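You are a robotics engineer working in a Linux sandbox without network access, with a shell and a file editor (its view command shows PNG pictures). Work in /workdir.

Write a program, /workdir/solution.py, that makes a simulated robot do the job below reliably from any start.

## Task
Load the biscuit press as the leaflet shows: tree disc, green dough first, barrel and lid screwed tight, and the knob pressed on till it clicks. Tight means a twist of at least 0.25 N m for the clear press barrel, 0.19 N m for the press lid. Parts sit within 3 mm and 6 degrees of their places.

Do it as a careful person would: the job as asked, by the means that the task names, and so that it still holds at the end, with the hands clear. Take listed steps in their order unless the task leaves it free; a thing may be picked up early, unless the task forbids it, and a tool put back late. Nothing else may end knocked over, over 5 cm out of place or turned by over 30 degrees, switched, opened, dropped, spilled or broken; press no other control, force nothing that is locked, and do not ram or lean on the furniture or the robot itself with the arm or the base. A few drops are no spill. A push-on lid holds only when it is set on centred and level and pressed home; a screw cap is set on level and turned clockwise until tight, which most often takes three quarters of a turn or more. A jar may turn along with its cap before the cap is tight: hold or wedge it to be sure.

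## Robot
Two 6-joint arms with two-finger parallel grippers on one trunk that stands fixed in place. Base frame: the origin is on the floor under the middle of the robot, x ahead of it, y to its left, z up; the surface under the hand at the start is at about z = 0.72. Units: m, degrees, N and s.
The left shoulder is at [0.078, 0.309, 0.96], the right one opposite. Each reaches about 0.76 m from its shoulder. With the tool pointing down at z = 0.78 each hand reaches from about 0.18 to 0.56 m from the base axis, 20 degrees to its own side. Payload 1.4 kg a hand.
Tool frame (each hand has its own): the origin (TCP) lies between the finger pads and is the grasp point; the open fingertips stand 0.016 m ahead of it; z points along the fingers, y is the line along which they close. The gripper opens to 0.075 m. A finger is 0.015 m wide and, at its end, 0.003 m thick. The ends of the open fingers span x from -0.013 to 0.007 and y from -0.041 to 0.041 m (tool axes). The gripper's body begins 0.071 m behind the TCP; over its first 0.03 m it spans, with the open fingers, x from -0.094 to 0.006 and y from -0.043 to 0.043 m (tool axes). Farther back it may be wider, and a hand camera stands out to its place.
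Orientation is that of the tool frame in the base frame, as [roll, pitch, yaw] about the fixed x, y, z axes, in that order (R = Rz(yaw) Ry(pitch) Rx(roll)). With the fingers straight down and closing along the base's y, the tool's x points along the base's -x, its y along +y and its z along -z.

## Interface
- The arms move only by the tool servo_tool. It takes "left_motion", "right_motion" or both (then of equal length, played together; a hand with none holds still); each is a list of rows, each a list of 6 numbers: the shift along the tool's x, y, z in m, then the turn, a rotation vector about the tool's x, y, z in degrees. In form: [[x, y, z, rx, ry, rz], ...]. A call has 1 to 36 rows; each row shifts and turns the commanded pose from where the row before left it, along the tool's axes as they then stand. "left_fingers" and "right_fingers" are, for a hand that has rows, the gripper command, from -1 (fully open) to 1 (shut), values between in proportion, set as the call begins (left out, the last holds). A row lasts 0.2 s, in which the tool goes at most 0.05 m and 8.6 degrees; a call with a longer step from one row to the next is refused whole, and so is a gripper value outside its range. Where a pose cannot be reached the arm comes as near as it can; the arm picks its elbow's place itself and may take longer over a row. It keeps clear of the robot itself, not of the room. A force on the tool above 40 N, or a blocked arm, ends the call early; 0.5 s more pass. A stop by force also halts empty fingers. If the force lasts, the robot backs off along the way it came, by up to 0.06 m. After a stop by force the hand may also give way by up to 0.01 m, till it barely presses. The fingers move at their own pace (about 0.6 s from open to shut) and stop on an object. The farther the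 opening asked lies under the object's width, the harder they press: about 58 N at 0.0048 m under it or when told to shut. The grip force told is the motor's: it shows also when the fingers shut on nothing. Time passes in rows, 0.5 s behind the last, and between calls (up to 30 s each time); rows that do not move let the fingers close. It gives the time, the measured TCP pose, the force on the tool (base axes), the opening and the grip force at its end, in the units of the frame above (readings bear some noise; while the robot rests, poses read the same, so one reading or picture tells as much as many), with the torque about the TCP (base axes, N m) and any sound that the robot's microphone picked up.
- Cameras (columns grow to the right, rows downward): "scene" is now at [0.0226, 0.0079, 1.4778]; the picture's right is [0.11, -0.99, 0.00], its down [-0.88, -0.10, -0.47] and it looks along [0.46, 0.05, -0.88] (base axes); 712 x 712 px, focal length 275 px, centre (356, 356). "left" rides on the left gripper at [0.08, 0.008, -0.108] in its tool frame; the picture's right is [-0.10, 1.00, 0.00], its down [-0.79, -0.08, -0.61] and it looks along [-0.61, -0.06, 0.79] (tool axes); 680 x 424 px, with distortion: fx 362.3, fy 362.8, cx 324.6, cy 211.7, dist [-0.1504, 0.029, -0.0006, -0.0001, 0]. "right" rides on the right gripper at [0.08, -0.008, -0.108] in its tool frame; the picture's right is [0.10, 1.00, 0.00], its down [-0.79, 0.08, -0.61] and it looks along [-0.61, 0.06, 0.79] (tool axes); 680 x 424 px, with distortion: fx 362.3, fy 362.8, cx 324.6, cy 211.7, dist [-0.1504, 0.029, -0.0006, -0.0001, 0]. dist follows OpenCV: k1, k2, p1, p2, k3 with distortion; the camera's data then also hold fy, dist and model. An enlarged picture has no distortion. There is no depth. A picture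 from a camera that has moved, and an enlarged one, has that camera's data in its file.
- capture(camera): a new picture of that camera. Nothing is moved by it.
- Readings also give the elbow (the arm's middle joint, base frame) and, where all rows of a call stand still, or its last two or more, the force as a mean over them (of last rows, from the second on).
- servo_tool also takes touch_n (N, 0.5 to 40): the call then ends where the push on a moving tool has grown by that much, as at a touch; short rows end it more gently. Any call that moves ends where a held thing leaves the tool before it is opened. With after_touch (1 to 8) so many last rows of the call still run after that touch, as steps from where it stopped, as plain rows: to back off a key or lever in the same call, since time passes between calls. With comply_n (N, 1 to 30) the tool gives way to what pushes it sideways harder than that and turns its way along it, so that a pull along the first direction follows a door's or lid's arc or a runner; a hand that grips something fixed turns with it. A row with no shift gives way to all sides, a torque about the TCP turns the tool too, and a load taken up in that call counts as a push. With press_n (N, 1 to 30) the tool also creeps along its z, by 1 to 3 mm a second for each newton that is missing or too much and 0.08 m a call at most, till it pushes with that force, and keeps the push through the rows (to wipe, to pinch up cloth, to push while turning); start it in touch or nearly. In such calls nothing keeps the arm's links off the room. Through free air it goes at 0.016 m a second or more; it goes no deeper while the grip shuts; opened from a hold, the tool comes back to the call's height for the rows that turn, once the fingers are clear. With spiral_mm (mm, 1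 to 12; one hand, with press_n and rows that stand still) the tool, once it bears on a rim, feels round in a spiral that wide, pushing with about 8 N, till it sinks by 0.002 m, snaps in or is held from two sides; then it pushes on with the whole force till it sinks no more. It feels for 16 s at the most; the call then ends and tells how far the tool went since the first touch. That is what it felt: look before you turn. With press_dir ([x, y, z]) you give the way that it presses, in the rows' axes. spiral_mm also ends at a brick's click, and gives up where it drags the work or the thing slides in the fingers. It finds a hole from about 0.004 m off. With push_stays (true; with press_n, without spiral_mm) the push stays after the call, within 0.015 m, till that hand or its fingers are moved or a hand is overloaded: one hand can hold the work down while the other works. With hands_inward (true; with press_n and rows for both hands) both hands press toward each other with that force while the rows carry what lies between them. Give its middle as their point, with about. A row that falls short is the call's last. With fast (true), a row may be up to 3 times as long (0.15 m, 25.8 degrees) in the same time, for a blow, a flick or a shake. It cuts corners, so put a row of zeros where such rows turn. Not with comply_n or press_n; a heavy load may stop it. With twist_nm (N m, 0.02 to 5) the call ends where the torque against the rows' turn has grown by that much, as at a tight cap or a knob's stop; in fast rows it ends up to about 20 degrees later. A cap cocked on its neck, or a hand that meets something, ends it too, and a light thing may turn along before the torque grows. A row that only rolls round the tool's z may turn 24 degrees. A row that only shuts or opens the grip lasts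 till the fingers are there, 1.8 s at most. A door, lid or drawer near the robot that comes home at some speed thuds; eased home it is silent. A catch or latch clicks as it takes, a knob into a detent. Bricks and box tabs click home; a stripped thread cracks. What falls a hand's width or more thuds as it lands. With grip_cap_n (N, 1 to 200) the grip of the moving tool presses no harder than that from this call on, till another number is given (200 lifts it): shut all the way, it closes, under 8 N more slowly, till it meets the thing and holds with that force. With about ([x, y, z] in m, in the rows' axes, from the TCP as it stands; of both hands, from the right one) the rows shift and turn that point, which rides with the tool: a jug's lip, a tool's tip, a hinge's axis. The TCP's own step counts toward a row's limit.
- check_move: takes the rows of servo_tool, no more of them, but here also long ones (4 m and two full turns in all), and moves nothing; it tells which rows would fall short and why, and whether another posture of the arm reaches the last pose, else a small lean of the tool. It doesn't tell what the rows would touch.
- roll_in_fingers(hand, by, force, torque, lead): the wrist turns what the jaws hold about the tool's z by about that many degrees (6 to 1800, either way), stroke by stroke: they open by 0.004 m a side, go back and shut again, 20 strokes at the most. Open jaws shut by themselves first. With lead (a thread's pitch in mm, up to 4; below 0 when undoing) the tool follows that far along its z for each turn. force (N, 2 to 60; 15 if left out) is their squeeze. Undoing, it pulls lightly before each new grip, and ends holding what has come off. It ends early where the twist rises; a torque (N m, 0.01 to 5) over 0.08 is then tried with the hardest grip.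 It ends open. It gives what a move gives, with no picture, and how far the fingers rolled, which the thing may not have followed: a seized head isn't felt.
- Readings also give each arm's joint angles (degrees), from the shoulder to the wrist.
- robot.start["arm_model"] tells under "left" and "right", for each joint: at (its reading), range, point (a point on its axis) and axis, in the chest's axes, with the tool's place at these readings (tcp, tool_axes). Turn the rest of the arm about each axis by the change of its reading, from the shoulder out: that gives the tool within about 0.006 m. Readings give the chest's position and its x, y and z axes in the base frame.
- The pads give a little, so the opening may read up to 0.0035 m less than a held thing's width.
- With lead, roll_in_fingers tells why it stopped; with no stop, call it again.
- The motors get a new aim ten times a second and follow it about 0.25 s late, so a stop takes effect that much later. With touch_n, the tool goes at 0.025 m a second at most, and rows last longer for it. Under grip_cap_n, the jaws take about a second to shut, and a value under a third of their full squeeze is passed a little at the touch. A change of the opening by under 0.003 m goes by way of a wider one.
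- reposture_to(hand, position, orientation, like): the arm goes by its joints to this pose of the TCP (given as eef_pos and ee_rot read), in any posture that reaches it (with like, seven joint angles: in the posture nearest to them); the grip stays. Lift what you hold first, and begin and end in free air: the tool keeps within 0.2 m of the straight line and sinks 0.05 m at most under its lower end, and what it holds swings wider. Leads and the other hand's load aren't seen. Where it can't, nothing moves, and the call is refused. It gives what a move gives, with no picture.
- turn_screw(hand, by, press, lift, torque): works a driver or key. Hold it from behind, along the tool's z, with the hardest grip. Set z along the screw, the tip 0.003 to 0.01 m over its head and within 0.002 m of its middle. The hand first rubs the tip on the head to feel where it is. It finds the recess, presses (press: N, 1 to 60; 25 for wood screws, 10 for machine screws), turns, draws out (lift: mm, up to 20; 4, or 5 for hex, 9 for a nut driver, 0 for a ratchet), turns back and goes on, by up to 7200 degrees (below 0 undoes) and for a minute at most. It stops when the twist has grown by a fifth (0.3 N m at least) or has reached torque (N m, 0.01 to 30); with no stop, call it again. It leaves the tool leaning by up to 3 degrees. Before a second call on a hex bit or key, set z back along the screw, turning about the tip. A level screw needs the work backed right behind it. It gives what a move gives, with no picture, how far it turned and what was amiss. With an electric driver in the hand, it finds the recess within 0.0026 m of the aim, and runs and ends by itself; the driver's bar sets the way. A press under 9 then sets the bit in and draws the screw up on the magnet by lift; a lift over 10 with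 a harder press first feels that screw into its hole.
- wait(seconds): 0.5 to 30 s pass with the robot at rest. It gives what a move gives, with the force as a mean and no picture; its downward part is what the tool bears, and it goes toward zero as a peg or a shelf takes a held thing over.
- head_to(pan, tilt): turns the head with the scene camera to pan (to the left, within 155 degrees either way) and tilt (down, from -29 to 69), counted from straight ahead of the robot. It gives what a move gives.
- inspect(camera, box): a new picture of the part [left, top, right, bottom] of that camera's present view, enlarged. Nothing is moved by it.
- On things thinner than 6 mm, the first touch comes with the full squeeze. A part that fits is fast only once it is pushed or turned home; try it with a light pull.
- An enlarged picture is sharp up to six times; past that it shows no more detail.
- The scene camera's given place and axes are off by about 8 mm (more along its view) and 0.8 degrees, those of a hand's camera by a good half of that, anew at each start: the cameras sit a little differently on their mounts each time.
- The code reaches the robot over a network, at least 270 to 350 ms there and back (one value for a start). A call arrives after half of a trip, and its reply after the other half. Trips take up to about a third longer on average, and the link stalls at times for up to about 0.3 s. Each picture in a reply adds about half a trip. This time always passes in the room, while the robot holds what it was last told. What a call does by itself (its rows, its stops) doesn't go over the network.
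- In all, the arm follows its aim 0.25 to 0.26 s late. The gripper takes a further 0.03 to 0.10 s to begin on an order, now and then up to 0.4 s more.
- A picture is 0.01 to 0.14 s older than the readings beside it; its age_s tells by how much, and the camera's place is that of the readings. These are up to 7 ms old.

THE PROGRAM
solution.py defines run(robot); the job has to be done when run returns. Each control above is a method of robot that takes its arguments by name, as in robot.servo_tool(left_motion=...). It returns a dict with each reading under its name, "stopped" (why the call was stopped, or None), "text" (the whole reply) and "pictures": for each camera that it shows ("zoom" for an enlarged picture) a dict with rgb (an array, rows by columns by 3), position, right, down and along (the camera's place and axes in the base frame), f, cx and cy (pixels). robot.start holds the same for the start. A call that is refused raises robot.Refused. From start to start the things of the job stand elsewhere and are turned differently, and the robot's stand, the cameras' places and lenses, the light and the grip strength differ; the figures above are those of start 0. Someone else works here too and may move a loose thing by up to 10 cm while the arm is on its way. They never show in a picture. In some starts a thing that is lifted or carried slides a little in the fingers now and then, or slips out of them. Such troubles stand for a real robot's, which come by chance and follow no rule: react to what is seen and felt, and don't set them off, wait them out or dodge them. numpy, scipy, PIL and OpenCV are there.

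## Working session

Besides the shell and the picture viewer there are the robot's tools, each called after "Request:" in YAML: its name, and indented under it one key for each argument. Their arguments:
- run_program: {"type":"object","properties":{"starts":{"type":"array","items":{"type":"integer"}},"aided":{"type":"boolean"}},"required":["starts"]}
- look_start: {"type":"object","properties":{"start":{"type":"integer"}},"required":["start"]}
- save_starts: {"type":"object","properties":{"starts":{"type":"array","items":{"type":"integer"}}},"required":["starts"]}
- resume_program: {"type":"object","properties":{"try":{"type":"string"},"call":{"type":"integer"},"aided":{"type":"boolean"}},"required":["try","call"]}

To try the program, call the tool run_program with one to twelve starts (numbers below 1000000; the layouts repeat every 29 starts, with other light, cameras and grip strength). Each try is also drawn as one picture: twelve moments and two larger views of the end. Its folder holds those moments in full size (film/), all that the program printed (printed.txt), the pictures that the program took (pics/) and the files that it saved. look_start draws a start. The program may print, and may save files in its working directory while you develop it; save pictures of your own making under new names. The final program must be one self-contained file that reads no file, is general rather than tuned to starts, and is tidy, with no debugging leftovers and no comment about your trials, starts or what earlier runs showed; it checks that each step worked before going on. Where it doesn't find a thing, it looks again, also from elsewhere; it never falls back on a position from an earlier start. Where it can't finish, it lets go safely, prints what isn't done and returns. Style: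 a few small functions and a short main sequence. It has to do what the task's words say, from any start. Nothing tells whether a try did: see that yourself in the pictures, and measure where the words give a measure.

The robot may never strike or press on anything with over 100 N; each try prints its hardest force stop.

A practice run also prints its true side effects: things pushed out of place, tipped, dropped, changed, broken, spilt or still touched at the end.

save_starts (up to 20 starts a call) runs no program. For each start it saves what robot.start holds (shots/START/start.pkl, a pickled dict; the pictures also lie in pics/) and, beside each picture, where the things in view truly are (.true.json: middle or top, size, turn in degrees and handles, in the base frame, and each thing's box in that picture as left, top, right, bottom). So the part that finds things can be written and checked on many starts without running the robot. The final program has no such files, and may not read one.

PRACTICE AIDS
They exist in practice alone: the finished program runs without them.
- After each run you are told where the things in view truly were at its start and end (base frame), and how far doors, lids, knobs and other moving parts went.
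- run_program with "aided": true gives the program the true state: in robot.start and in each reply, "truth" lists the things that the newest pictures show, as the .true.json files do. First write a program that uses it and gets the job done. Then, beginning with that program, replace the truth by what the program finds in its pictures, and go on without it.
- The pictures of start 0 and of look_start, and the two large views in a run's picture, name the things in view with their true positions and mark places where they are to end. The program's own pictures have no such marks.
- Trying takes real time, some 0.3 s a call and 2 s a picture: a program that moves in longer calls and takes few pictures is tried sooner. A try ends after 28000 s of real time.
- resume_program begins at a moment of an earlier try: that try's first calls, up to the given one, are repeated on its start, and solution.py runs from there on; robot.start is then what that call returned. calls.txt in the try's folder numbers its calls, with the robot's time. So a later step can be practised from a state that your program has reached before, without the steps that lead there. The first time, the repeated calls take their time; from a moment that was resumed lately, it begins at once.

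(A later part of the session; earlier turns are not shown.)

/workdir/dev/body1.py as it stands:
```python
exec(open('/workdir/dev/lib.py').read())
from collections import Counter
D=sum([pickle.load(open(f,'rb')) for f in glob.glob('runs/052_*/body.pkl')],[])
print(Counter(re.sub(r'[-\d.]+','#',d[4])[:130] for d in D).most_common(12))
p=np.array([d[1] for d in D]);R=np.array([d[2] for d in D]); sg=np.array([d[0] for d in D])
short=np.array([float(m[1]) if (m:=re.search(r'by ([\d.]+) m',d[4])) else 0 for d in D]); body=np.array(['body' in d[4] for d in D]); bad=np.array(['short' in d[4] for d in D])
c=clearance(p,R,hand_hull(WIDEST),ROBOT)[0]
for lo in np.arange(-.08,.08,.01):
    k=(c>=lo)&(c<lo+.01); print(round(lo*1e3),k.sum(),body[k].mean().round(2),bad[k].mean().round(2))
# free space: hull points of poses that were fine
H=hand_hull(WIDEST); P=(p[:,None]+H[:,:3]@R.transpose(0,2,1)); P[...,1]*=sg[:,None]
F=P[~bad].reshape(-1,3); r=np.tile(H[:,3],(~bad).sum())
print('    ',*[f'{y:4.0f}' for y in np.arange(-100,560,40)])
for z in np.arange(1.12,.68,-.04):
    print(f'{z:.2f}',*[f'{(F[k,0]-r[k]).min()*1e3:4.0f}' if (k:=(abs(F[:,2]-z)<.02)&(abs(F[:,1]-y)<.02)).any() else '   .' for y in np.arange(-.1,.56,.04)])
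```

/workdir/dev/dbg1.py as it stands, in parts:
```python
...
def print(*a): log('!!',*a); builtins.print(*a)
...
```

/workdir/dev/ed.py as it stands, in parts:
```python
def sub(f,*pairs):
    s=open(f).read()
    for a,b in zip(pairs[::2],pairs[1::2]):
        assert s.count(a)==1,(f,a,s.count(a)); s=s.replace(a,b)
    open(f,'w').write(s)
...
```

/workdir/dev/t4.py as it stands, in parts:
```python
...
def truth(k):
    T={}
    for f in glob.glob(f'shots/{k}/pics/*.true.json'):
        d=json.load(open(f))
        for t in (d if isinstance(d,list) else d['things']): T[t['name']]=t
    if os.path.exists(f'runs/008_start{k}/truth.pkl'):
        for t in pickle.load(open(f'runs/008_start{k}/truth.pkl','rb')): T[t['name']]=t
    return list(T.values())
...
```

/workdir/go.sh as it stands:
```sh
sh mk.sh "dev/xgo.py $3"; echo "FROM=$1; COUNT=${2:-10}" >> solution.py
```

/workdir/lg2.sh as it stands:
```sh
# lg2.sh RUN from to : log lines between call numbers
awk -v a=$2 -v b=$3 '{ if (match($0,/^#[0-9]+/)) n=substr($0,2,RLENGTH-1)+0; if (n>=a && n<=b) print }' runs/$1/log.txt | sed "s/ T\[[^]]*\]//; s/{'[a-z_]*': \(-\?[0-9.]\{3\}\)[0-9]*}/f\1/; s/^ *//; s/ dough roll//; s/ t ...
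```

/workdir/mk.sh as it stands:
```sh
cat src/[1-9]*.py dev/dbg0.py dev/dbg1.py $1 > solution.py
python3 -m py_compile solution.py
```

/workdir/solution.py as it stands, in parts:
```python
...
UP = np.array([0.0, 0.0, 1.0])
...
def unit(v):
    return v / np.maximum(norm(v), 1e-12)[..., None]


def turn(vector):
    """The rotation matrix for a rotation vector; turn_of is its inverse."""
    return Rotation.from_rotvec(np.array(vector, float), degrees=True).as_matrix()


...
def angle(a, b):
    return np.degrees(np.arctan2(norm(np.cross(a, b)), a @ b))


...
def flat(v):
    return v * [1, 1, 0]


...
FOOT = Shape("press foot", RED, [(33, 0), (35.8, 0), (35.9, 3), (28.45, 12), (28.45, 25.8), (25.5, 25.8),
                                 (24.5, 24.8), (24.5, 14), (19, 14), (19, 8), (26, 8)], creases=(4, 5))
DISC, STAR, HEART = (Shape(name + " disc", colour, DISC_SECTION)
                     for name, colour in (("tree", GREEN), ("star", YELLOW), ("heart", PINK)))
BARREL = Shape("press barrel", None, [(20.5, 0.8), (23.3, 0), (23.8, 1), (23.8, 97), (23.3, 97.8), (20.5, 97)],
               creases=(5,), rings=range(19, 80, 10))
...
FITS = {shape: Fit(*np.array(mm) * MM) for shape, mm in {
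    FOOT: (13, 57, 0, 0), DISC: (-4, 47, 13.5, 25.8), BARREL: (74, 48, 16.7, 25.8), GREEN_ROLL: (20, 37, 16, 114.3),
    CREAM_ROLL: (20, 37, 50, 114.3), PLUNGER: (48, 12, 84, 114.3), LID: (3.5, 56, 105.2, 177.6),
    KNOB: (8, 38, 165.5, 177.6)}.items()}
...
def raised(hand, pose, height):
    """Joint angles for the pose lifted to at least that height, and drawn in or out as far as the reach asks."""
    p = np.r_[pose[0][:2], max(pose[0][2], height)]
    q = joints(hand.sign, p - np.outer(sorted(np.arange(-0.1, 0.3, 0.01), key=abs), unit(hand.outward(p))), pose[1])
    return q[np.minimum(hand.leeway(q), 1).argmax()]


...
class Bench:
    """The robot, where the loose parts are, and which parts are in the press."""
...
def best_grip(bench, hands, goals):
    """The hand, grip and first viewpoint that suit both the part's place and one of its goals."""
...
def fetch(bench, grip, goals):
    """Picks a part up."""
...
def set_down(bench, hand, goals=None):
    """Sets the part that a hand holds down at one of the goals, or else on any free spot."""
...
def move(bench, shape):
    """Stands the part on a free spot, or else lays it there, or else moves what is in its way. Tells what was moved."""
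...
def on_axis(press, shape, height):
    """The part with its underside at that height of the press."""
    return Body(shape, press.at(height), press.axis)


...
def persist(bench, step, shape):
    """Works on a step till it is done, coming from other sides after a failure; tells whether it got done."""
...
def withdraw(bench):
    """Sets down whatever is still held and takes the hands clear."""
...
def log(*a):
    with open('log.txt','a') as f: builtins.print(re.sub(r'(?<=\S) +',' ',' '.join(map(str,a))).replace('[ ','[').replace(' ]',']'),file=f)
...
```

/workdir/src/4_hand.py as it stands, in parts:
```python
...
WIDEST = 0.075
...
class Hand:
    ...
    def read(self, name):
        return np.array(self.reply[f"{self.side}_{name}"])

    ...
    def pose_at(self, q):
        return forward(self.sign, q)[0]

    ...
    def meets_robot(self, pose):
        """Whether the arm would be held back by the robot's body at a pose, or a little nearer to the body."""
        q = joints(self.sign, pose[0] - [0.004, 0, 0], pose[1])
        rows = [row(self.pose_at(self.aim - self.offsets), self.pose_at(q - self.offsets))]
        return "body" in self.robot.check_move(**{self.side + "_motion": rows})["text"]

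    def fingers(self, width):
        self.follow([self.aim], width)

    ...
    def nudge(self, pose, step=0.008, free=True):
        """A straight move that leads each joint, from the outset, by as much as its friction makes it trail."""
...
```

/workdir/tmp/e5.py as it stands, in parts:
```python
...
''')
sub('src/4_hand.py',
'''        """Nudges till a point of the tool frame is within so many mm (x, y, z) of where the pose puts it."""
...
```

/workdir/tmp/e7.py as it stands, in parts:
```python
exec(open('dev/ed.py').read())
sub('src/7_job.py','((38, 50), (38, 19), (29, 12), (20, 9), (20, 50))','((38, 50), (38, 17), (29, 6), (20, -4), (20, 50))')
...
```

View /workdir/runs/054_start132/film.png

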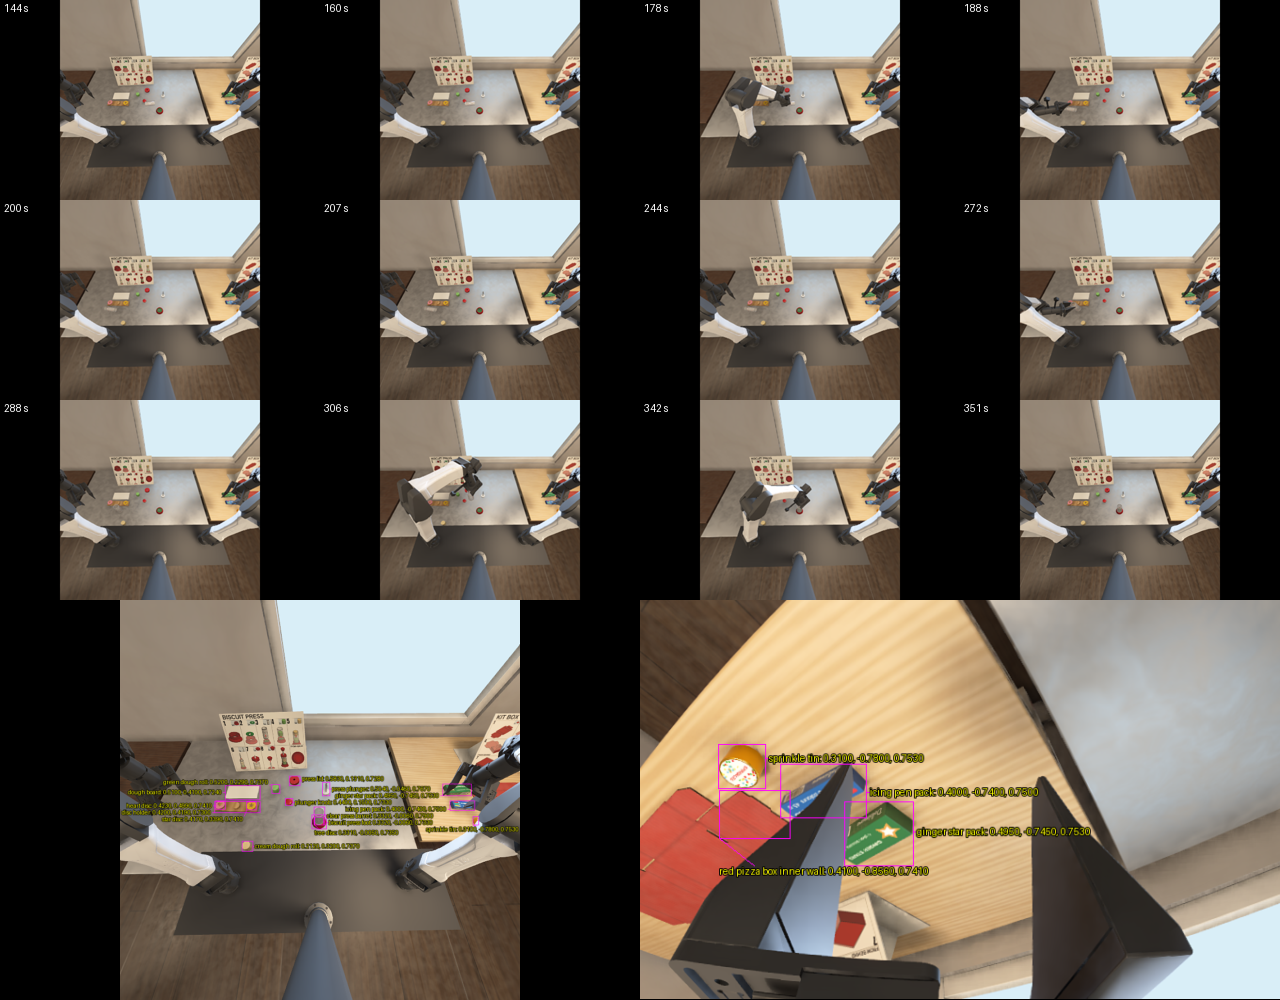

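```bash
cd /workdir && cat dev/xdrop2.py dev/dr.py dev/sm.py; sh go.sh 5 1
```

```text
def upright(bench,shape):
    if bench.holder: return set_down(bench,bench.holder)
    if shape not in bench.parts: raise Trouble('not found')
    log('   PART',sb(bench.parts[shape]),SPY.truth[pk(bench.parts[shape])[0]])
    if bench.parts[shape].axis[2]>.98: return True
    move(bench,shape)
def drop(bench,shape):
    goal=on_axis(bench.press,shape,FITS[shape].mouth) if shape is not FOOT else Body(FOOT,bench.free_spots(FOOT,None)[0])
    grip=best_grip(bench,bench.hands,[goal])
    if grip.score<0:
        move(bench,shape); return False
    fetch(bench,grip,[goal]); hand=grip.hand
    rng=np.random.default_rng(SPY.n); p,R=hand.pose
    hand.nudge((p+UP*.05,R),.02)
    pose=p+UP*rng.uniform(.07,.12)+unit(flat(goal.base-p))*rng.uniform(0,.04),turn(np.r_[rng.normal(0,9,2),0])@R
    hand.nudge(hand.pose_at(raised(hand,pose,0)),.02); hand.fingers(WIDEST); log('== DROPPED',shape.name)
    return True
def persist(bench, step, shape, n=5):
    for attempt in range(n):
        for hand in bench.hands: hand.failed = hand.failed + hand.bound if attempt else []
        try:
            bench.survey(shape)
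            if step(bench, shape): return True
        except (Trouble, bench.robot.Refused) as trouble:
            print(f"{step.__name__} {shape.name}: {trouble}")
            if 'not found' in str(trouble): break
    return False
def _run(robot):
    bench=Bench(robot); persist(bench,drop,FOOT); log('!! RESULT foot',persist(bench,upright,FOOT,2)); persist(bench,set_out,FOOT,2)
    rng=np.random.default_rng(int(abs(robot.start['left_eef_pos'][0])*1e4))
    S=[BARREL,GREEN_ROLL,PLUNGER,LID,KNOB,CREAM_ROLL]
    if persist(bench,drop,DISC): log('!! RESULT disc',bool(persist(bench,load,DISC)))
    for i in (2,):
        if persist(bench,drop,S[i]): log('!! RESULT',S[i].name,persist(bench,upright,S[i]))
import re,sys,glob
for d in sorted(glob.glob('/workdir/runs/'+sys.argv[1]+'*'),key=lambda d:int(d.split('start')[1])):
    print(d[-8:],end=''); on=False; last=0
    for l in open(d+'/log.txt'):
        l=l.strip().replace('press ','').replace(' dough roll','').replace('plunger knob','knob').replace(' disc','')
        m=re.match(r'#(\d+)|survey@(\d+)',l); last=(m[1] or m[2]) if m else last
        if l.startswith('== DROPPED'): on=True; print('\n  ',l[11:],end=': ')
        elif not on: continue
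        elif l.startswith('PART'):
            m=re.match(r'PART \w+ \[.*?\] a\[(.*?)\] m(\S+) \(\[(.*?)\], \S+, (\S+)\)',l); a=[float(x) for x in m[1].split()]
            print(f"@{last} t{(a[0]**2+a[1]**2)**.5:.0f}/{m[4]} m{m[2]}",end=' ')
        elif l.startswith('GRIP'): print(''.join(l.split()[1:]),end=' ')
        elif l.startswith('== fetch'): print('<'+l[9:12]+'>',end=' ')
        elif l.startswith('view'): print(l,end=' ')
        elif l.startswith('survey') and '!!' in l: print(' '.join(re.findall(r'\w+!!',l)),end=' ')
        elif l.startswith('!! RESULT'): print(l.split()[-1],end=''); on=False
        elif l.startswith('!!'): print('!!',l.split(':')[-1][:50],end=' ')
    print()
import re,sys,glob
# compact summary of a batch
for d in sorted(glob.glob('/workdir/runs/'+sys.argv[1]+'*'),key=lambda d:int(d.split('start')[1])):
    o=[];n=0;last=''
    def flush():
        global n
        if n: o.append(f'x{n}'); n=0
    for l in open(d+'/log.txt'):
        l=l.strip().replace('press ','').replace(' dough roll','').replace('plunger knob','knob').replace(' disc','')
        m=re.match(r'#(\d+)',l); last=m[1] if m else last
        if l.startswith('OFF'): n+=1
        elif l.startswith('== fetch'): flush(); o.append('| '+l.split()[2][:3])
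        elif l.startswith('== put_in'): o.append(grip)
        elif l.startswith('GRIP'): grip=''.join(l.split()[1:3])
        elif l.startswith('== set_down'): flush(); o.append(grip+'down')
        elif l.startswith('== tighten'): flush(); o.append('| T')
        elif l.startswith('SEAT'): flush(); v=re.findall(r'-?[\d.]+',l); o.append(f'z{v[2]}'+(f'({v[0]},{v[1]},t{v[3]},m{v[4]})' if max(abs(float(v[0])),abs(float(v[1])))>1.2 or float(v[3])>2 or float(v[4])<.55 else ''))
        elif l.startswith('FELT'): o.append(l[5:])
        elif l.startswith('!!'): flush(); t=f'\n   !!@{last} '+l.split(':',1)[-1].strip()[:70]; o.append(t) if t.split(' ',4)[-1]!=(o[-1].split(' ',4)[-1] if o else '') else 0
        elif l.startswith('survey') and '!!' in l: o.append(' '.join(re.findall(r'\w+!!\[.*?\]',l)))
        elif l.startswith('real'): o.append(l)
        elif m and re.search('stopped|short',l): o.append(f'<{last}:'+re.search('(stopped|short).{0,70}',l)[0]+'>')
    print(d.split('/')[-1],' '.join(o)[:int(sys.argv[2]) if len(sys.argv)>2 else 1100])
```

Request:
resume_program:
  try: "049_start128"
  call: 295
  aided: true

```text
start 128: the program ran to its end; ended at 560 s after 98 calls; force stops 0; side effects: none; picture: runs/055_start128/film.png
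truly, at the start (base frame, m): biscuit press foot middle [0.519, -0.124, 0.733], turned -9.0 degrees; tree disc middle [0.417, 0.333, 0.741], turned -84.0 degrees; green dough roll middle [0.617, 0.285, 0.745], turned -98.0 degrees; cream dough roll middle [0.218, 0.162, 0.737], turned -164.0 degrees; press plunger middle [0.317, 0.193, 0.767], turned 40.0 degrees; clear press barrel middle [0.467, -0.246, 0.769], turned 32.0 degrees; press lid middle [0.523, 0.035, 0.728], turned 111.0 degrees; plunger knob middle [0.369, 0.104, 0.733], turned 15.0 degrees; star disc middle [0.425, 0.253, 0.741], turned -84.0 degrees; disc holder middle [0.417, 0.333, 0.73], turned 6.0 degrees; heart disc middle [0.409, 0.412, 0.741], turned -84.0 degrees; dough board middle [0.602, 0.285, 0.724], turned -21.0 degrees
truly, at the end (base frame, m): biscuit press foot middle [0.371, -0.051, 0.733], turned -43.0 degrees; tree disc middle [0.371, -0.05, 0.735], turned -110.0 degrees; green dough roll middle [0.371, -0.05, 0.754], turned -127.0 degrees; cream dough roll middle [0.372, -0.049, 0.788], turned -124.0 degrees; press plunger middle [0.317, 0.193, 0.767], turned 40.0 degrees; clear press barrel middle [0.371, -0.051, 0.786], turned -169.0 degrees; press lid middle [0.523, 0.035, 0.728], turned 111.0 degrees; plunger knob middle [0.369, 0.104, 0.733], turned 15.0 degrees; heart disc middle [0.408, 0.412, 0.741], turned -84.0 degrees; disc holder middle [0.416, 0.333, 0.73], turned 6.0 degrees; star disc middle [0.424, 0.253, 0.741], turned -84.0 degrees; icing pen pack middle [0.4, -0.84, 0.75], turned -95.0 degrees; sprinkle tin middle [0.31, -0.88, 0.753], turned -90.0 degrees; dough board middle [0.602, 0.285, 0.724], turned -21.0 degrees; ginger star pack middle [0.495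, -0.845, 0.753], turned -86.0 degrees
there is no room to grip the cream dough roll
done
```

```bash
cd /workdir && sh lg2.sh 055_start128 0 70 170 | cut -c1-150
```

```text
survey@10 foot139 cream153 plunger159 lid144 knob143 star150 heart141
#11 every row is in reach
GRIP l 0 s43
== fetch cream
#13 l [234.4 157.3 892.2] F[2 -1 0] w66.8 g0 f-0.7 
#14 l [232.9 160.3 879.7] F[2 0 1] w66.8 g0 
see@15 cream [224.1 134.6 719.5] a[-4. -4.5] m0.94 d [-7.9 -27.2 -0.5]
see@15 cream [224.1 134.6 719.7] a[-4.1 -4.5] m0.94 d [0. 0. 0.2]
drift [0. 0. 0.] -> [-35.8 -1.2 4.] offs [0. 0. 0. 5.4 -0.1 0.]
#16 left hand would fall short: row 1 (row 1: the arm would meet the robot's body; short by 0.06 m and 3.0 degrees; no clear posture reaches the last 
#17 left hand would fall short: row 1 (row 1: the arm would meet the robot's body; short by 0.06 m and 10.0 degrees; no clear posture reaches the last
#18 left hand would fall short: row 1 (row 1: the arm would meet the robot's body; short by 0.045 m and 24.0 degrees; no clear posture reaches the las
#19 left hand would fall short: row 1 (row 1: the arm would meet the robot's body; short by 0.04 m and 20.0 degrees; no clear posture reaches the last
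GRIP l 10 s-37
!! there is no room to grip the cream
#21 l [330.9 522.1 972.7] F[-2 -1 -2] w74.8 g0 f-1.0 
survey@24 foot139 cream151 plunger156 lid145 knob143 star150 heart140
#25 left hand would fall short: row 1 (row 1: the arm would meet the robot's body; short by 0.055 m and 21.0 degrees; no clear posture reaches the las
#26 left hand would fall short: row 1 (row 1: the arm would meet the robot's body; short by 0.049 m and 17.0 degrees; no clear posture reaches the las
#27 left hand would fall short: row 1 (row 1: the arm would meet the robot's body; short by 0.065 m and 15.0 degrees; no clear posture reaches the las
#28 left hand would fall short: row 1 (row 1: the arm would meet the robot's body; short by 0.091 m and 26.0 degrees; no clear posture reaches the las
#29 left hand would fall short: row 1 (row 1: the arm would meet the robot's body; short by 0.09 m and 26.0 degrees; no clear posture reaches the last
#30 left hand would fall short: row 1 (row 1: the arm would meet the robot's body; short by 0.091 m and 26.0 degrees; no clear posture reaches the las
#31 left hand would fall short: row 1 (row 1: the arm would meet the robot's body; short by 0.091 m and 26.0 degrees; no clear posture reaches the las
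#32 left hand would fall short: row 1 (row 1: the arm would meet the robot's body; short by 0.062 m and 24.0 degrees; no clear posture reaches the las
#33 left hand would fall short: row 1 (row 1: the arm would meet the robot's body; short by 0.045 m and 15.0 degrees; no clear posture reaches the las
#34 left hand would fall short: row 1 (row 1: the arm would meet the robot's body; short by 0.09 m and 26.0 degrees; no clear posture reaches the last
GRIP r 45 s-64
#35 left hand would fall short: row 1 (row 1: the arm would meet the robot's body; short by 0.043 m and 4.0 degrees; no clear posture reaches the last
GRIP l 15 s40
GRIP r 25 s41
== fetch cream
#39 r [240.3 155.2 885.5] F[-3 -4 -1] w66.9 g0 f-0.7 
#40 r [238.9 159.5 880.8] F[-2 -2 0] w66.9 g0 
see@41 cream [214.3 176.1 723.4] a[0.9 0.] m1.00 d [-17.7 14.4 3.4]
see@41 cream [214.3 176.6 723.4] a[1.7 0.1] m1.00 d [-0. 0.4 0.]
drift [0. 0. 0.] -> [-17.4 6.4 0.3] offs [0. 0. 0. 1.1 1. 0.3]
GRIP r 25 s40
#44 r [225.8 170.8 822.] F[-1 -1 1] w66.9 g0 
#46 r [219.9 167.2 791.] F[0 0 1] w66.9 g0 
see@47 cream [211.1 170.5 722.4] a[-0. -3.1] m0.97 d [-3.4 2.4 2.]
#49 r [213.6 169.9 791.9] F[1 2 -1] w66.9 g0 
#51 r [212.2 170.3 762.2] F[0 0 1] w66.9 g0 
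#52 r [212.2 169.8 760.7] F[-1 -1 1] w34.6 g53 f1.0 
== set_down 
#54 r [337.9 -219.5 945.9] F[2 0 -1] w34.6 g53 |cream [336, -215, 932] y-145.0 t2
#56 r [401.9 -203.6 779.] F[-3 -1 0] w34.6 g53 |cream [401, -203, 766] y-144.0 t2
see@57 cream [391.3 -202.6 745.7] a[0.1 0.3] m0.98 d [-1.6 0.7 1.]
#59 r [402.2 -204.3 750.5] F[2 -1 2] w34.6 g53 |cream [401, -203, 737] y-144.0 t2
#60 r [402. -203.9 750.9] F[0 0 0] w34.6 g53 |cream [401, -203, 738] y-144.0 t2
#61 r [402. -203.9 750.9] F[0 0 -1] w74.6 g0 f-1.0 |cream [401, -202, 737] y-144.0 t0
#63 r [317.6 -509.1 969.9] F[4 -2 1] w74.6 g0 f-1.0 
survey@66 foot140 plunger158 lid144 knob144 star150 heart141 cream148
GRIP r 15 s59
== fetch cream
#69 r [398.7 -184.9 811.] F[-2 -1 1] w66.6 g0 f-0.7 
see@70 cream [401.9 -204.9 719.3] a[-2.5 -1.7] m0.89 d [7.7 -16.4 -1.]
see@70 cream [401.9 -204.9 719.3] a[-2.5 -1.7] m0.89 d [0. -0. 0.]
drift [-17.4 6.3 0.3] -> [-13.7 -4.4 -1.1] offs [0. 0. 0. 1.4 -0.4 0.8]
GRIP r 15 s58
```

```bash
cd /workdir && cat >> dev/body1.py <<'EOF'
k=np.array(['body' in d[4] and 'another' in d[4] for d in D]); print(np.sort(c[k]*1e3).round()); print(D[np.argmax(k)][4]); print([d[4] for d in D if 'no clear' in d[4]][0])
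EOF
python3 dev/body1.py | tail -4; grep -o "; [^;]*reaches the last pose[^;]*" runs/055_start128/log.txt | sort | uniq -c
```

```text
0.68    .    .    .    .    .    .    .    .    .    .    .    .    .    .    .    .    .
[-110.  -63.  -53.  -53.  -44.  -39.  -35.  -33.  -33.  -29.  -28.  -23.  -22.  -19.  -17.  -15.  -12.  -12.  -12.   -6.   -4.   -1.    0.    1.    5.    5.   12.   13.]
left hand would fall short: row 1 (row 1: the arm would meet the robot's body; short by 0.023 m and 20.0 degrees; another posture of the arm reaches the last pose)
left hand would fall short: row 1 (row 1: the arm would meet the robot's body; short by 0.035 m and 12.0 degrees; no clear posture reaches the last pose from here; it does with the tool turned by [-26.0, 8.0, -12.0] degrees about the base axes)
     15 ; no clear posture reaches the last pose from here
```

```bash
cd /workdir && python3 - <<'EOF'
exec(open('dev/ed.py').read())
sub('src/4_hand.py','''        return "body" in self.robot.check_move(**{self.side + "_motion": rows})["text"]
''','''        verdict = self.robot.check_move(**{self.side + "_motion": rows})["text"]
        return "body" in verdict and "another posture" not in verdict
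''')
EOF
cat > dev/xdrop3.py <<'EOF'

def drop(bench,shape):
    if bench.holder: return set_down(bench,bench.holder)
    goal=on_axis(bench.press,shape,FITS[shape].mouth)
    grip=best_grip(bench,bench.hands,[goal])
    if grip.score<0:
        move(bench,shape); return False
    fetch(bench,grip,[goal]); hand=grip.hand
    rng=np.random.default_rng(SPY.n); p,R=hand.pose
    hand.nudge((p+UP*.05,R),.02)
    pose=p+UP*rng.uniform(.07,.12)+unit(flat(goal.base-p))*rng.uniform(0,.04),turn(22*unit(np.r_[rng.normal(0,9,2),0]))@R
    hand.nudge(hand.pose_at(raised(hand,pose,0)),.02); hand.fingers(WIDEST); log('== DROPPED',shape.name)
    return True
_ww=wrong_way
def wrong_way(view,b):
    r=_ww(view,b); log('!! WAY',r,round(angle(view.eye-b.middle,b.axis)),'tilt',round(angle(b.axis,UP)),'true',SPY.truth['barrel'][2])
    if BLIND and abs(b.axis[2])<.5: BLIND.clear(); return False
    return r
def _run(robot):
    global BLIND
    BLIND=[1]*(int(abs(robot.start['left_eef_pos'][0])*1e4)%3>0)
    bench=Bench(robot); persist(bench,set_out,FOOT); persist(bench,load,DISC)
    if persist(bench,drop,BARREL): log('!! RESULT barrel',bool(persist(bench,load,BARREL)),SPY.truth['barrel'])
    withdraw(bench)
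EOF
sh mk.sh dev/xdrop3.py; echo "LIMIT=1500" >> solution.py
```

```text
(no output)
```

Request:
run_program:
  starts: [145,146,147,148,150,151,153,155,156,159,160,162]
  aided: true

```text
start 145: the program ran to its end; ended at 236 s after 163 calls; force stops 0; side effects: none; picture: runs/056_start145/film.png
truly, at the start (base frame, m): biscuit press foot middle [0.324, -0.14, 0.733], turned 167.0 degrees; tree disc middle [0.372, 0.242, 0.741], turned -126.0 degrees; green dough roll middle [0.544, 0.133, 0.742], turned -103.0 degrees; cream dough roll middle [0.529, 0.413, 0.737], turned -5.0 degrees; press plunger middle [0.479, -0.059, 0.767], turned 107.0 degrees; clear press barrel middle [0.653, 0.164, 0.769], turned -2.0 degrees; press lid middle [0.633, -0.205, 0.728], turned -23.0 degrees; plunger knob middle [0.693, 0.071, 0.733], turned 35.0 degrees; heart disc middle [0.419, 0.307, 0.741], turned -126.0 degrees; disc holder middle [0.372, 0.242, 0.73], turned -36.0 degrees; star disc middle [0.325, 0.177, 0.741], turned -126.0 degrees; dough board middle [0.556, 0.231, 0.724], turned 3.0 degrees
truly, at the end (base frame, m): biscuit press foot middle [0.337, 0.008, 0.733], turned 167.0 degrees; tree disc middle [0.337, 0.007, 0.735], turned 141.0 degrees; green dough roll middle [0.544, 0.133, 0.742], turned -103.0 degrees; cream dough roll middle [0.529, 0.413, 0.737], turned -5.0 degrees; press plunger middle [0.479, -0.059, 0.767], turned 107.0 degrees; clear press barrel middle [0.337, 0.008, 0.79], turned 30.0 degrees; press lid middle [0.633, -0.205, 0.728], turned -23.0 degrees; plunger knob middle [0.693, 0.071, 0.733], turned 35.0 degrees; heart disc middle [0.419, 0.307, 0.741], turned -126.0 degrees; disc holder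 middle [0.372, 0.242, 0.73], turned -36.0 degrees; star disc middle [0.325, 0.177, 0.741], turned -126.0 degrees; dough board middle [0.556, 0.231, 0.724], turned 3.0 degrees

start 146: the program ran to its end; ended at 382 s after 227 calls; force stops 0; side effects: none; picture: runs/056_start146/film.png
truly, at the start (base frame, m): biscuit press foot middle [0.413, 0.009, 0.733], turned -49.0 degrees; tree disc middle [0.365, 0.343, 0.741], turned -101.0 degrees; green dough roll middle [0.68, 0.175, 0.737], turned -79.0 degrees; cream dough roll middle [0.695, 0.377, 0.737], turned 17.0 degrees; press plunger middle [0.506, 0.097, 0.767], turned 123.0 degrees; clear press barrel middle [0.536, -0.056, 0.769], turned -134.0 degrees; press lid middle [0.47, 0.177, 0.728], turned 81.0 degrees; plunger knob middle [0.274, -0.21, 0.733], turned 170.0 degrees; star disc middle [0.349, 0.265, 0.741], turned -101.0 degrees; disc holder middle [0.365, 0.343, 0.73], turned -11.0 degrees; heart disc middle [0.381, 0.422, 0.741], turned -101.0 degrees; dough board middle [0.56, 0.31, 0.724], turned 0.0 degrees
truly, at the end (base frame, m): biscuit press foot middle [0.337, -0.004, 0.733], turned -61.0 degrees; tree disc middle [0.336, -0.004, 0.735], turned 146.0 degrees; green dough roll middle [0.68, 0.175, 0.737], turned -79.0 degrees; cream dough roll middle [0.695, 0.377, 0.737], turned 17.0 degrees; press plunger middle [0.506, 0.097, 0.767], turned 123.0 degrees; clear press barrel middle [0.337, -0.004, 0.79], turned -149.0 degrees; press lid middle [0.47, 0.177, 0.728], turned 81.0 degrees; plunger knob middle [0.274, -0.21, 0.733], turned 171.0 degrees; heart disc middle [0.38, 0.422, 0.741], turned -101.0 degrees; disc holder middle [0.364, 0.344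, 0.73], turned -11.0 degrees; star disc middle [0.348, 0.265, 0.741], turned -101.0 degrees; dough board middle [0.56, 0.31, 0.724], turned 0.0 degrees; icing pen pack middle [0.45, -0.84, 0.75], turned -95.0 degrees; sprinkle tin middle [0.36, -0.88, 0.753], turned -90.0 degrees
the right arm was stopped

start 147: the program ran to its end; ended at 391 s after 246 calls; force stops 0; side effects: none; picture: runs/056_start147/film.png
truly, at the start (base frame, m): biscuit press foot middle [0.473, 0.039, 0.733], turned 33.0 degrees; tree disc middle [0.508, 0.219, 0.741], turned -89.0 degrees; green dough roll middle [0.385, 0.173, 0.737], turned 141.0 degrees; cream dough roll middle [0.703, -0.068, 0.737], turned 10.0 degrees; press plunger middle [0.57, -0.088, 0.767], turned -177.0 degrees; clear press barrel middle [0.702, 0.193, 0.769], turned 52.0 degrees; press lid middle [0.531, -0.163, 0.728], turned 143.0 degrees; plunger knob middle [0.625, -0.189, 0.733], turned -12.0 degrees; star disc middle [0.51, 0.139, 0.741], turned -89.0 degrees; disc holder middle [0.508, 0.219, 0.73], turned 1.0 degrees; heart disc middle [0.506, 0.299, 0.741], turned -89.0 degrees; dough board middle [0.61, 0.21, 0.724], turned 0.0 degrees
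truly, at the end (base frame, m): biscuit press foot middle [0.326, 0.002, 0.733], turned 13.0 degrees; tree disc middle [0.326, 0.002, 0.735], turned -68.0 degrees; green dough roll middle [0.385, 0.173, 0.737], turned 141.0 degrees; cream dough roll middle [0.703, -0.068, 0.737], turned 10.0 degrees; press plunger middle [0.57, -0.088, 0.767], turned -177.0 degrees; clear press barrel middle [0.326, 0.002, 0.79], turned 164.0 degrees; press lid middle [0.531, -0.163, 0.728], turned 143.0 degrees; plunger knob middle [0.625, -0.189, 0.733], turned -12.0 degrees; heart disc middle [0.506, 0.299, 0.741], turned -89.0 degrees; disc holder middle [0.508, 0.219, 0.73], turned 1.0 degrees
the press barrel is the other way round

start 148: the program ran to its end; ended at 327 s after 225 calls; force stops 0; side effects: none; picture: runs/056_start148/film.png
truly, at the start (base frame, m): biscuit press foot middle [0.343, 0.131, 0.733], turned -151.0 degrees; tree disc middle [0.316, 0.344, 0.741], turned -119.0 degrees; green dough roll middle [0.484, 0.151, 0.737], turned 41.0 degrees; cream dough roll middle [0.493, 0.088, 0.737], turned -12.0 degrees; press plunger middle [0.628, 0.193, 0.767], turned 85.0 degrees; clear press barrel middle [0.524, 0.025, 0.769], turned -89.0 degrees; press lid middle [0.581, -0.196, 0.728], turned 151.0 degrees; plunger knob middle [0.451, -0.123, 0.733], turned 80.0 degrees; star disc middle [0.277, 0.274, 0.741], turned -119.0 degrees; disc holder middle [0.316, 0.344, 0.73], turned -29.0 degrees; heart disc middle [0.354, 0.415, 0.741], turned -119.0 degrees; dough board middle [0.51, 0.31, 0.724], turned 0.0 degrees
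truly, at the end (base frame, m): biscuit press foot middle [0.366, 0.005, 0.733], turned -160.0 degrees; tree disc middle [0.365, 0.005, 0.735], turned 150.0 degrees; green dough roll middle [0.484, 0.15, 0.737], turned 41.0 degrees; cream dough roll middle [0.493, 0.088, 0.737], turned -12.0 degrees; press plunger middle [0.628, 0.193, 0.767], turned 85.0 degrees; clear press barrel middle [0.366, 0.005, 0.79], turned -37.0 degrees; press lid middle [0.581, -0.196, 0.728], turned 151.0 degrees; plunger knob middle [0.451, -0.123, 0.733], turned 80.0 degrees; heart disc middle [0.354, 0.415, 0.741], turned -119.0 degrees; disc holder middle [0.316, 0.344, 0.73], turned -29.0 degrees; star disc middle [0.277, 0.274, 0.741], turned -119.0 degrees; dough board middle [0.51, 0.309, 0.724], turned 1.0 degrees; icing pen pack middle [0.4, -0.84, 0.75], turned -95.0 degrees; sprinkle tin middle [0.31, -0.88, 0.753], turned -90.0 degrees; ginger star pack middle [0.495, -0.845, 0.753], turned -86.0 degrees

start 150: the program ran to its end; ended at 234 s after 158 calls; force stops 0; side effects: none; picture: runs/056_start150/film.png
truly, at the start (base frame, m): biscuit press foot middle [0.576, -0.007, 0.733], turned -17.0 degrees; tree disc middle [0.393, 0.197, 0.741], turned -88.0 degrees; green dough roll middle [0.328, 0.016, 0.737], turned 12.0 degrees; cream dough roll middle [0.449, 0.011, 0.737], turned -118.0 degrees; press plunger middle [0.446, -0.21, 0.767], turned -56.0 degrees; clear press barrel middle [0.343, -0.196, 0.769], turned 33.0 degrees; press lid middle [0.412, -0.376, 0.728], turned 42.0 degrees; plunger knob middle [0.547, -0.114, 0.733], turned 81.0 degrees; star disc middle [0.396, 0.117, 0.741], turned -88.0 degrees; disc holder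 middle [0.393, 0.197, 0.73], turned 2.0 degrees; heart disc middle [0.391, 0.277, 0.741], turned -88.0 degrees; dough board middle [0.51, 0.16, 0.724], turned 0.0 degrees
truly, at the end (base frame, m): biscuit press foot middle [0.376, -0.081, 0.733], turned -57.0 degrees; tree disc middle [0.377, -0.081, 0.735], turned -99.0 degrees; green dough roll middle [0.328, 0.016, 0.737], turned 12.0 degrees; cream dough roll middle [0.449, 0.011, 0.737], turned -118.0 degrees; press plunger middle [0.446, -0.21, 0.767], turned -56.0 degrees; clear press barrel middle [0.376, -0.081, 0.79], turned -136.0 degrees; press lid middle [0.412, -0.376, 0.728], turned 42.0 degrees; plunger knob middle [0.547, -0.114, 0.733], turned 81.0 degrees; heart disc middle [0.391, 0.277, 0.741], turned -88.0 degrees; disc holder middle [0.393, 0.197, 0.73], turned 2.0 degrees

start 151: the program ran to its end; ended at 540 s after 345 calls; force stops 0; side effects: none; picture: runs/056_start151/film.png
truly, at the start (base frame, m): biscuit press foot middle [0.45, -0.323, 0.733], turned -86.0 degrees; tree disc middle [0.345, 0.102, 0.741], turned -74.0 degrees; green dough roll middle [0.645, 0.095, 0.737], turned -12.0 degrees; cream dough roll middle [0.55, 0.121, 0.745], turned 132.0 degrees; press plunger middle [0.652, -0.06, 0.767], turned 3.0 degrees; clear press barrel middle [0.413, -0.13, 0.769], turned -160.0 degrees; press lid middle [0.518, -0.136, 0.728], turned 87.0 degrees; plunger knob middle [0.584, -0.286, 0.733], turned 10.0 degrees; star disc middle [0.367, 0.025, 0.741], turned -74.0 degrees; disc holder middle [0.345, 0.102, 0.73], turned 16.0 degrees; heart disc middle [0.323, 0.179, 0.741], turned -74.0 degrees; dough board middle [0.517, 0.141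, 0.724], turned -7.0 degrees
truly, at the end (base frame, m): biscuit press foot middle [0.326, -0.08, 0.733], turned 25.0 degrees; tree disc middle [0.326, -0.079, 0.735], turned -79.0 degrees; green dough roll middle [0.645, 0.095, 0.737], turned -12.0 degrees; cream dough roll middle [0.55, 0.121, 0.745], turned 132.0 degrees; press plunger middle [0.652, -0.06, 0.767], turned 3.0 degrees; clear press barrel middle [0.326, -0.08, 0.79], turned -112.0 degrees; press lid middle [0.518, -0.136, 0.728], turned 87.0 degrees; plunger knob middle [0.584, -0.286, 0.733], turned 10.0 degrees; heart disc middle [0.323, 0.179, 0.741], turned -74.0 degrees
the press barrel is the other way round
the right arm was stopped
the press barrel is the other way round

start 153: the program ran to its end; ended at 443 s after 306 calls; force stops 0; side effects: none; picture: runs/056_start153/film.png
truly, at the start (base frame, m): biscuit press foot middle [0.498, -0.196, 0.733], turned -82.0 degrees; tree disc middle [0.453, 0.2, 0.741], turned -97.0 degrees; green dough roll middle [0.338, 0.013, 0.737], turned -128.0 degrees; cream dough roll middle [0.331, -0.059, 0.737], turned -109.0 degrees; press plunger middle [0.367, -0.166, 0.767], turned -155.0 degrees; clear press barrel middle [0.519, -0.042, 0.769], turned 34.0 degrees; press lid middle [0.651, -0.319, 0.728], turned 132.0 degrees; plunger knob middle [0.4, -0.257, 0.733], turned -6.0 degrees; star disc middle [0.443, 0.121, 0.741], turned -97.0 degrees; disc holder middle [0.453, 0.2, 0.73], turned -7.0 degrees; heart disc middle [0.464, 0.279, 0.741], turned -97.0 degrees; dough board middle [0.56, 0.16, 0.724], turned 0.0 degrees
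truly, at the end (base frame, m): biscuit press foot middle [0.323, 0.122, 0.733], turned -41.0 degrees; tree disc middle [0.323, 0.123, 0.735], turned -56.0 degrees; green dough roll middle [0.338, 0.013, 0.737], turned -128.0 degrees; cream dough roll middle [0.326, -0.05, 0.737], turned -120.0 degrees; press plunger middle [0.382, -0.059, 0.767], turned 171.0 degrees; clear press barrel middle [0.323, 0.122, 0.79], turned -101.0 degrees; press lid middle [0.651, -0.319, 0.728], turned 132.0 degrees; plunger knob middle [0.4, -0.257, 0.733], turned -6.0 degrees; heart disc middle [0.462, 0.279, 0.741], turned -97.0 degrees; disc holder middle [0.452, 0.2, 0.73], turned -7.0 degrees
there is no room to grip the press barrel
there is no room to grip the press barrel
the press barrel is the other way round

start 155: the program ran to its end; ended at 1030 s after 661 calls; force stops 0; side effects: none; picture: runs/056_start155/film.png
truly, at the start (base frame, m): biscuit press foot middle [0.494, -0.274, 0.733], turned 147.0 degrees; tree disc middle [0.395, 0.206, 0.741], turned -102.0 degrees; green dough roll middle [0.611, 0.163, 0.737], turned 137.0 degrees; cream dough roll middle [0.394, -0.159, 0.737], turned -83.0 degrees; press plunger middle [0.335, -0.429, 0.767], turned 162.0 degrees; clear press barrel middle [0.256, -0.338, 0.769], turned 59.0 degrees; press lid middle [0.457, -0.059, 0.728], turned -58.0 degrees; plunger knob middle [0.334, -0.03, 0.733], turned -99.0 degrees; heart disc middle [0.411, 0.284, 0.741], turned -102.0 degrees; disc holder middle [0.395, 0.206, 0.73], turned -12.0 degrees; star disc middle [0.379, 0.128, 0.741], turned -102.0 degrees; dough board middle [0.51, 0.16, 0.724], turned 0.0 degrees
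truly, at the end (base frame, m): 
the press foot is not seen where it should be
the press barrel has slipped
the press barrel is the other way round

start 156: the program ran to its end; ended at 540 s after 247 calls; force stops 0; side effects: none; picture: runs/056_start156/film.png
truly, at the start (base frame, m): biscuit press foot middle [0.348, -0.154, 0.733], turned 93.0 degrees; tree disc middle [0.365, 0.176, 0.741], turned -66.0 degrees; green dough roll middle [0.623, 0.073, 0.737], turned -51.0 degrees; cream dough roll middle [0.576, 0.271, 0.745], turned 20.0 degrees; press plunger middle [0.631, -0.175, 0.767], turned 131.0 degrees; clear press barrel middle [0.444, -0.155, 0.769], turned -86.0 degrees; press lid middle [0.524, -0.136, 0.728], turned 69.0 degrees; plunger knob middle [0.42, 0.013, 0.733], turned 119.0 degrees; star disc middle [0.398, 0.104, 0.741], turned -66.0 degrees; disc holder middle [0.365, 0.176, 0.73], turned 24.0 degrees; heart disc middle [0.332, 0.249, 0.741], turned -66.0 degrees; dough board middle [0.569, 0.243, 0.724], turned 8.0 degrees
truly, at the end (base frame, m): biscuit press foot middle [0.327, -0.018, 0.733], turned 122.0 degrees; tree disc middle [0.327, -0.017, 0.735], turned -36.0 degrees; green dough roll middle [0.623, 0.073, 0.737], turned -51.0 degrees; cream dough roll middle [0.576, 0.271, 0.745], turned 20.0 degrees; press plunger middle [0.631, -0.175, 0.767], turned 131.0 degrees; clear press barrel middle [0.327, -0.018, 0.79], turned 24.0 degrees; press lid middle [0.525, -0.135, 0.728], turned 69.0 degrees; plunger knob middle [0.42, 0.013, 0.733], turned 119.0 degrees; heart disc middle [0.332, 0.249, 0.741], turned -66.0 degrees; disc holder middle [0.365, 0.176, 0.73], turned 24.0 degrees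; dough board middle [0.569, 0.243, 0.724], turned 8.0 degrees
the press barrel is the other way round

start 159: the program ran to its end; ended at 433 s after 295 calls; force stops 0; side effects: none; picture: runs/056_start159/film.png
truly, at the start (base frame, m): biscuit press foot middle [0.541, 0.042, 0.733], turned 163.0 degrees; tree disc middle [0.4, 0.22, 0.741], turned -58.0 degrees; green dough roll middle [0.712, 0.281, 0.737], turned 55.0 degrees; cream dough roll middle [0.645, -0.044, 0.737], turned 102.0 degrees; press plunger middle [0.535, -0.381, 0.767], turned 96.0 degrees; clear press barrel middle [0.652, -0.173, 0.769], turned 163.0 degrees; press lid middle [0.406, -0.178, 0.728], turned 29.0 degrees; plunger knob middle [0.557, -0.173, 0.733], turned 152.0 degrees; star disc middle [0.443, 0.152, 0.741], turned -58.0 degrees; disc holder middle [0.4, 0.22, 0.73], turned 32.0 degrees; heart disc middle [0.358, 0.288, 0.741], turned -58.0 degrees; dough board middle [0.61, 0.21, 0.724], turned 0.0 degrees
truly, at the end (base frame, m): biscuit press foot middle [0.344, 0.008, 0.733], turned 144.0 degrees; tree disc middle [0.343, 0.008, 0.735], turned -68.0 degrees; green dough roll middle [0.712, 0.281, 0.737], turned 55.0 degrees; cream dough roll middle [0.645, -0.044, 0.737], turned 102.0 degrees; press plunger middle [0.535, -0.381, 0.767], turned 96.0 degrees; clear press barrel middle [0.344, 0.008, 0.79], turned -7.0 degrees; press lid middle [0.406, -0.178, 0.728], turned 29.0 degrees; plunger knob middle [0.557, -0.173, 0.733], turned 152.0 degrees; heart disc middle [0.358, 0.288, 0.741], turned -58.0 degrees; disc holder middle [0.4, 0.22, 0.73], turned 32.0 degrees; star disc middle [0.443, 0.152, 0.741], turned -58.0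 degrees
the right arm was stopped
the press barrel is the other way round
the right arm was stopped

start 160: the program ran to its end; ended at 188 s after 128 calls; force stops 0; side effects: none; picture: runs/056_start160/film.png
truly, at the start (base frame, m): biscuit press foot middle [0.48, 0.144, 0.733], turned -148.0 degrees; tree disc middle [0.278, 0.161, 0.741], turned -61.0 degrees; green dough roll middle [0.412, 0.215, 0.737], turned -75.0 degrees; cream dough roll middle [0.213, 0.34, 0.737], turned 154.0 degrees; press plunger middle [0.607, -0.042, 0.767], turned -93.0 degrees; clear press barrel middle [0.426, 0.071, 0.769], turned 51.0 degrees; press lid middle [0.53, 0.265, 0.728], turned -113.0 degrees; plunger knob middle [0.598, 0.184, 0.733], turned -36.0 degrees; dough board middle [0.354, 0.368, 0.724], turned 45.0 degrees; star disc middle [0.317, 0.091, 0.741], turned -61.0 degrees; heart disc middle [0.24, 0.231, 0.741], turned -61.0 degrees; disc holder middle [0.278, 0.161, 0.73], turned 29.0 degrees; leaflet middle [0.623, 0.506, 0.853], turned -47.0 degrees
truly, at the end (base frame, m): biscuit press foot middle [0.374, -0.066, 0.733], turned 142.0 degrees; tree disc middle [0.375, -0.065, 0.735], turned -58.0 degrees; green dough roll middle [0.412, 0.215, 0.737], turned -75.0 degrees; cream dough roll middle [0.213, 0.34, 0.737], turned 154.0 degrees; press plunger middle [0.607, -0.042, 0.767], turned -93.0 degrees; clear press barrel middle [0.374, -0.066, 0.79], turned 51.0 degrees; press lid middle [0.53, 0.265, 0.728], turned -113.0 degrees; plunger knob middle [0.598, 0.184, 0.733], turned -36.0 degrees; dough board middle [0.354, 0.368, 0.724], turned 45.0 degrees; leaflet middle [0.623, 0.506, 0.853], turned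 -47.0 degrees; heart disc middle [0.24, 0.231, 0.741], turned -61.0 degrees; disc holder middle [0.278, 0.161, 0.73], turned 29.0 degrees

start 162: the program ran to its end; ended at 248 s after 164 calls; force stops 0; side effects: none; picture: runs/056_start162/film.png
truly, at the start (base frame, m): biscuit press foot middle [0.339, -0.074, 0.733], turned 114.0 degrees; tree disc middle [0.362, 0.112, 0.741], turned -88.0 degrees; green dough roll middle [0.591, 0.33, 0.737], turned -99.0 degrees; cream dough roll middle [0.544, 0.235, 0.745], turned 83.0 degrees; press plunger middle [0.609, -0.127, 0.767], turned -174.0 degrees; clear press barrel middle [0.53, -0.107, 0.769], turned 108.0 degrees; press lid middle [0.486, -0.25, 0.728], turned -139.0 degrees; plunger knob middle [0.469, 0.024, 0.733], turned 121.0 degrees; star disc middle [0.366, 0.032, 0.741], turned -88.0 degrees; heart disc middle [0.359, 0.192, 0.741], turned -88.0 degrees; disc holder middle [0.362, 0.112, 0.73], turned 2.0 degrees
truly, at the end (base frame, m): biscuit press foot middle [0.339, -0.074, 0.733], turned 114.0 degrees; tree disc middle [0.339, -0.073, 0.735], turned -77.0 degrees; green dough roll middle [0.591, 0.33, 0.737], turned -99.0 degrees; cream dough roll middle [0.544, 0.235, 0.745], turned 83.0 degrees; press plunger middle [0.609, -0.127, 0.767], turned -174.0 degrees; clear press barrel middle [0.339, -0.074, 0.79], turned 102.0 degrees; press lid middle [0.486, -0.25, 0.728], turned -139.0 degrees; plunger knob middle [0.469, 0.024, 0.733], turned 121.0 degrees; heart disc middle [0.359, 0.192, 0.741], turned -88.0 degrees
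```

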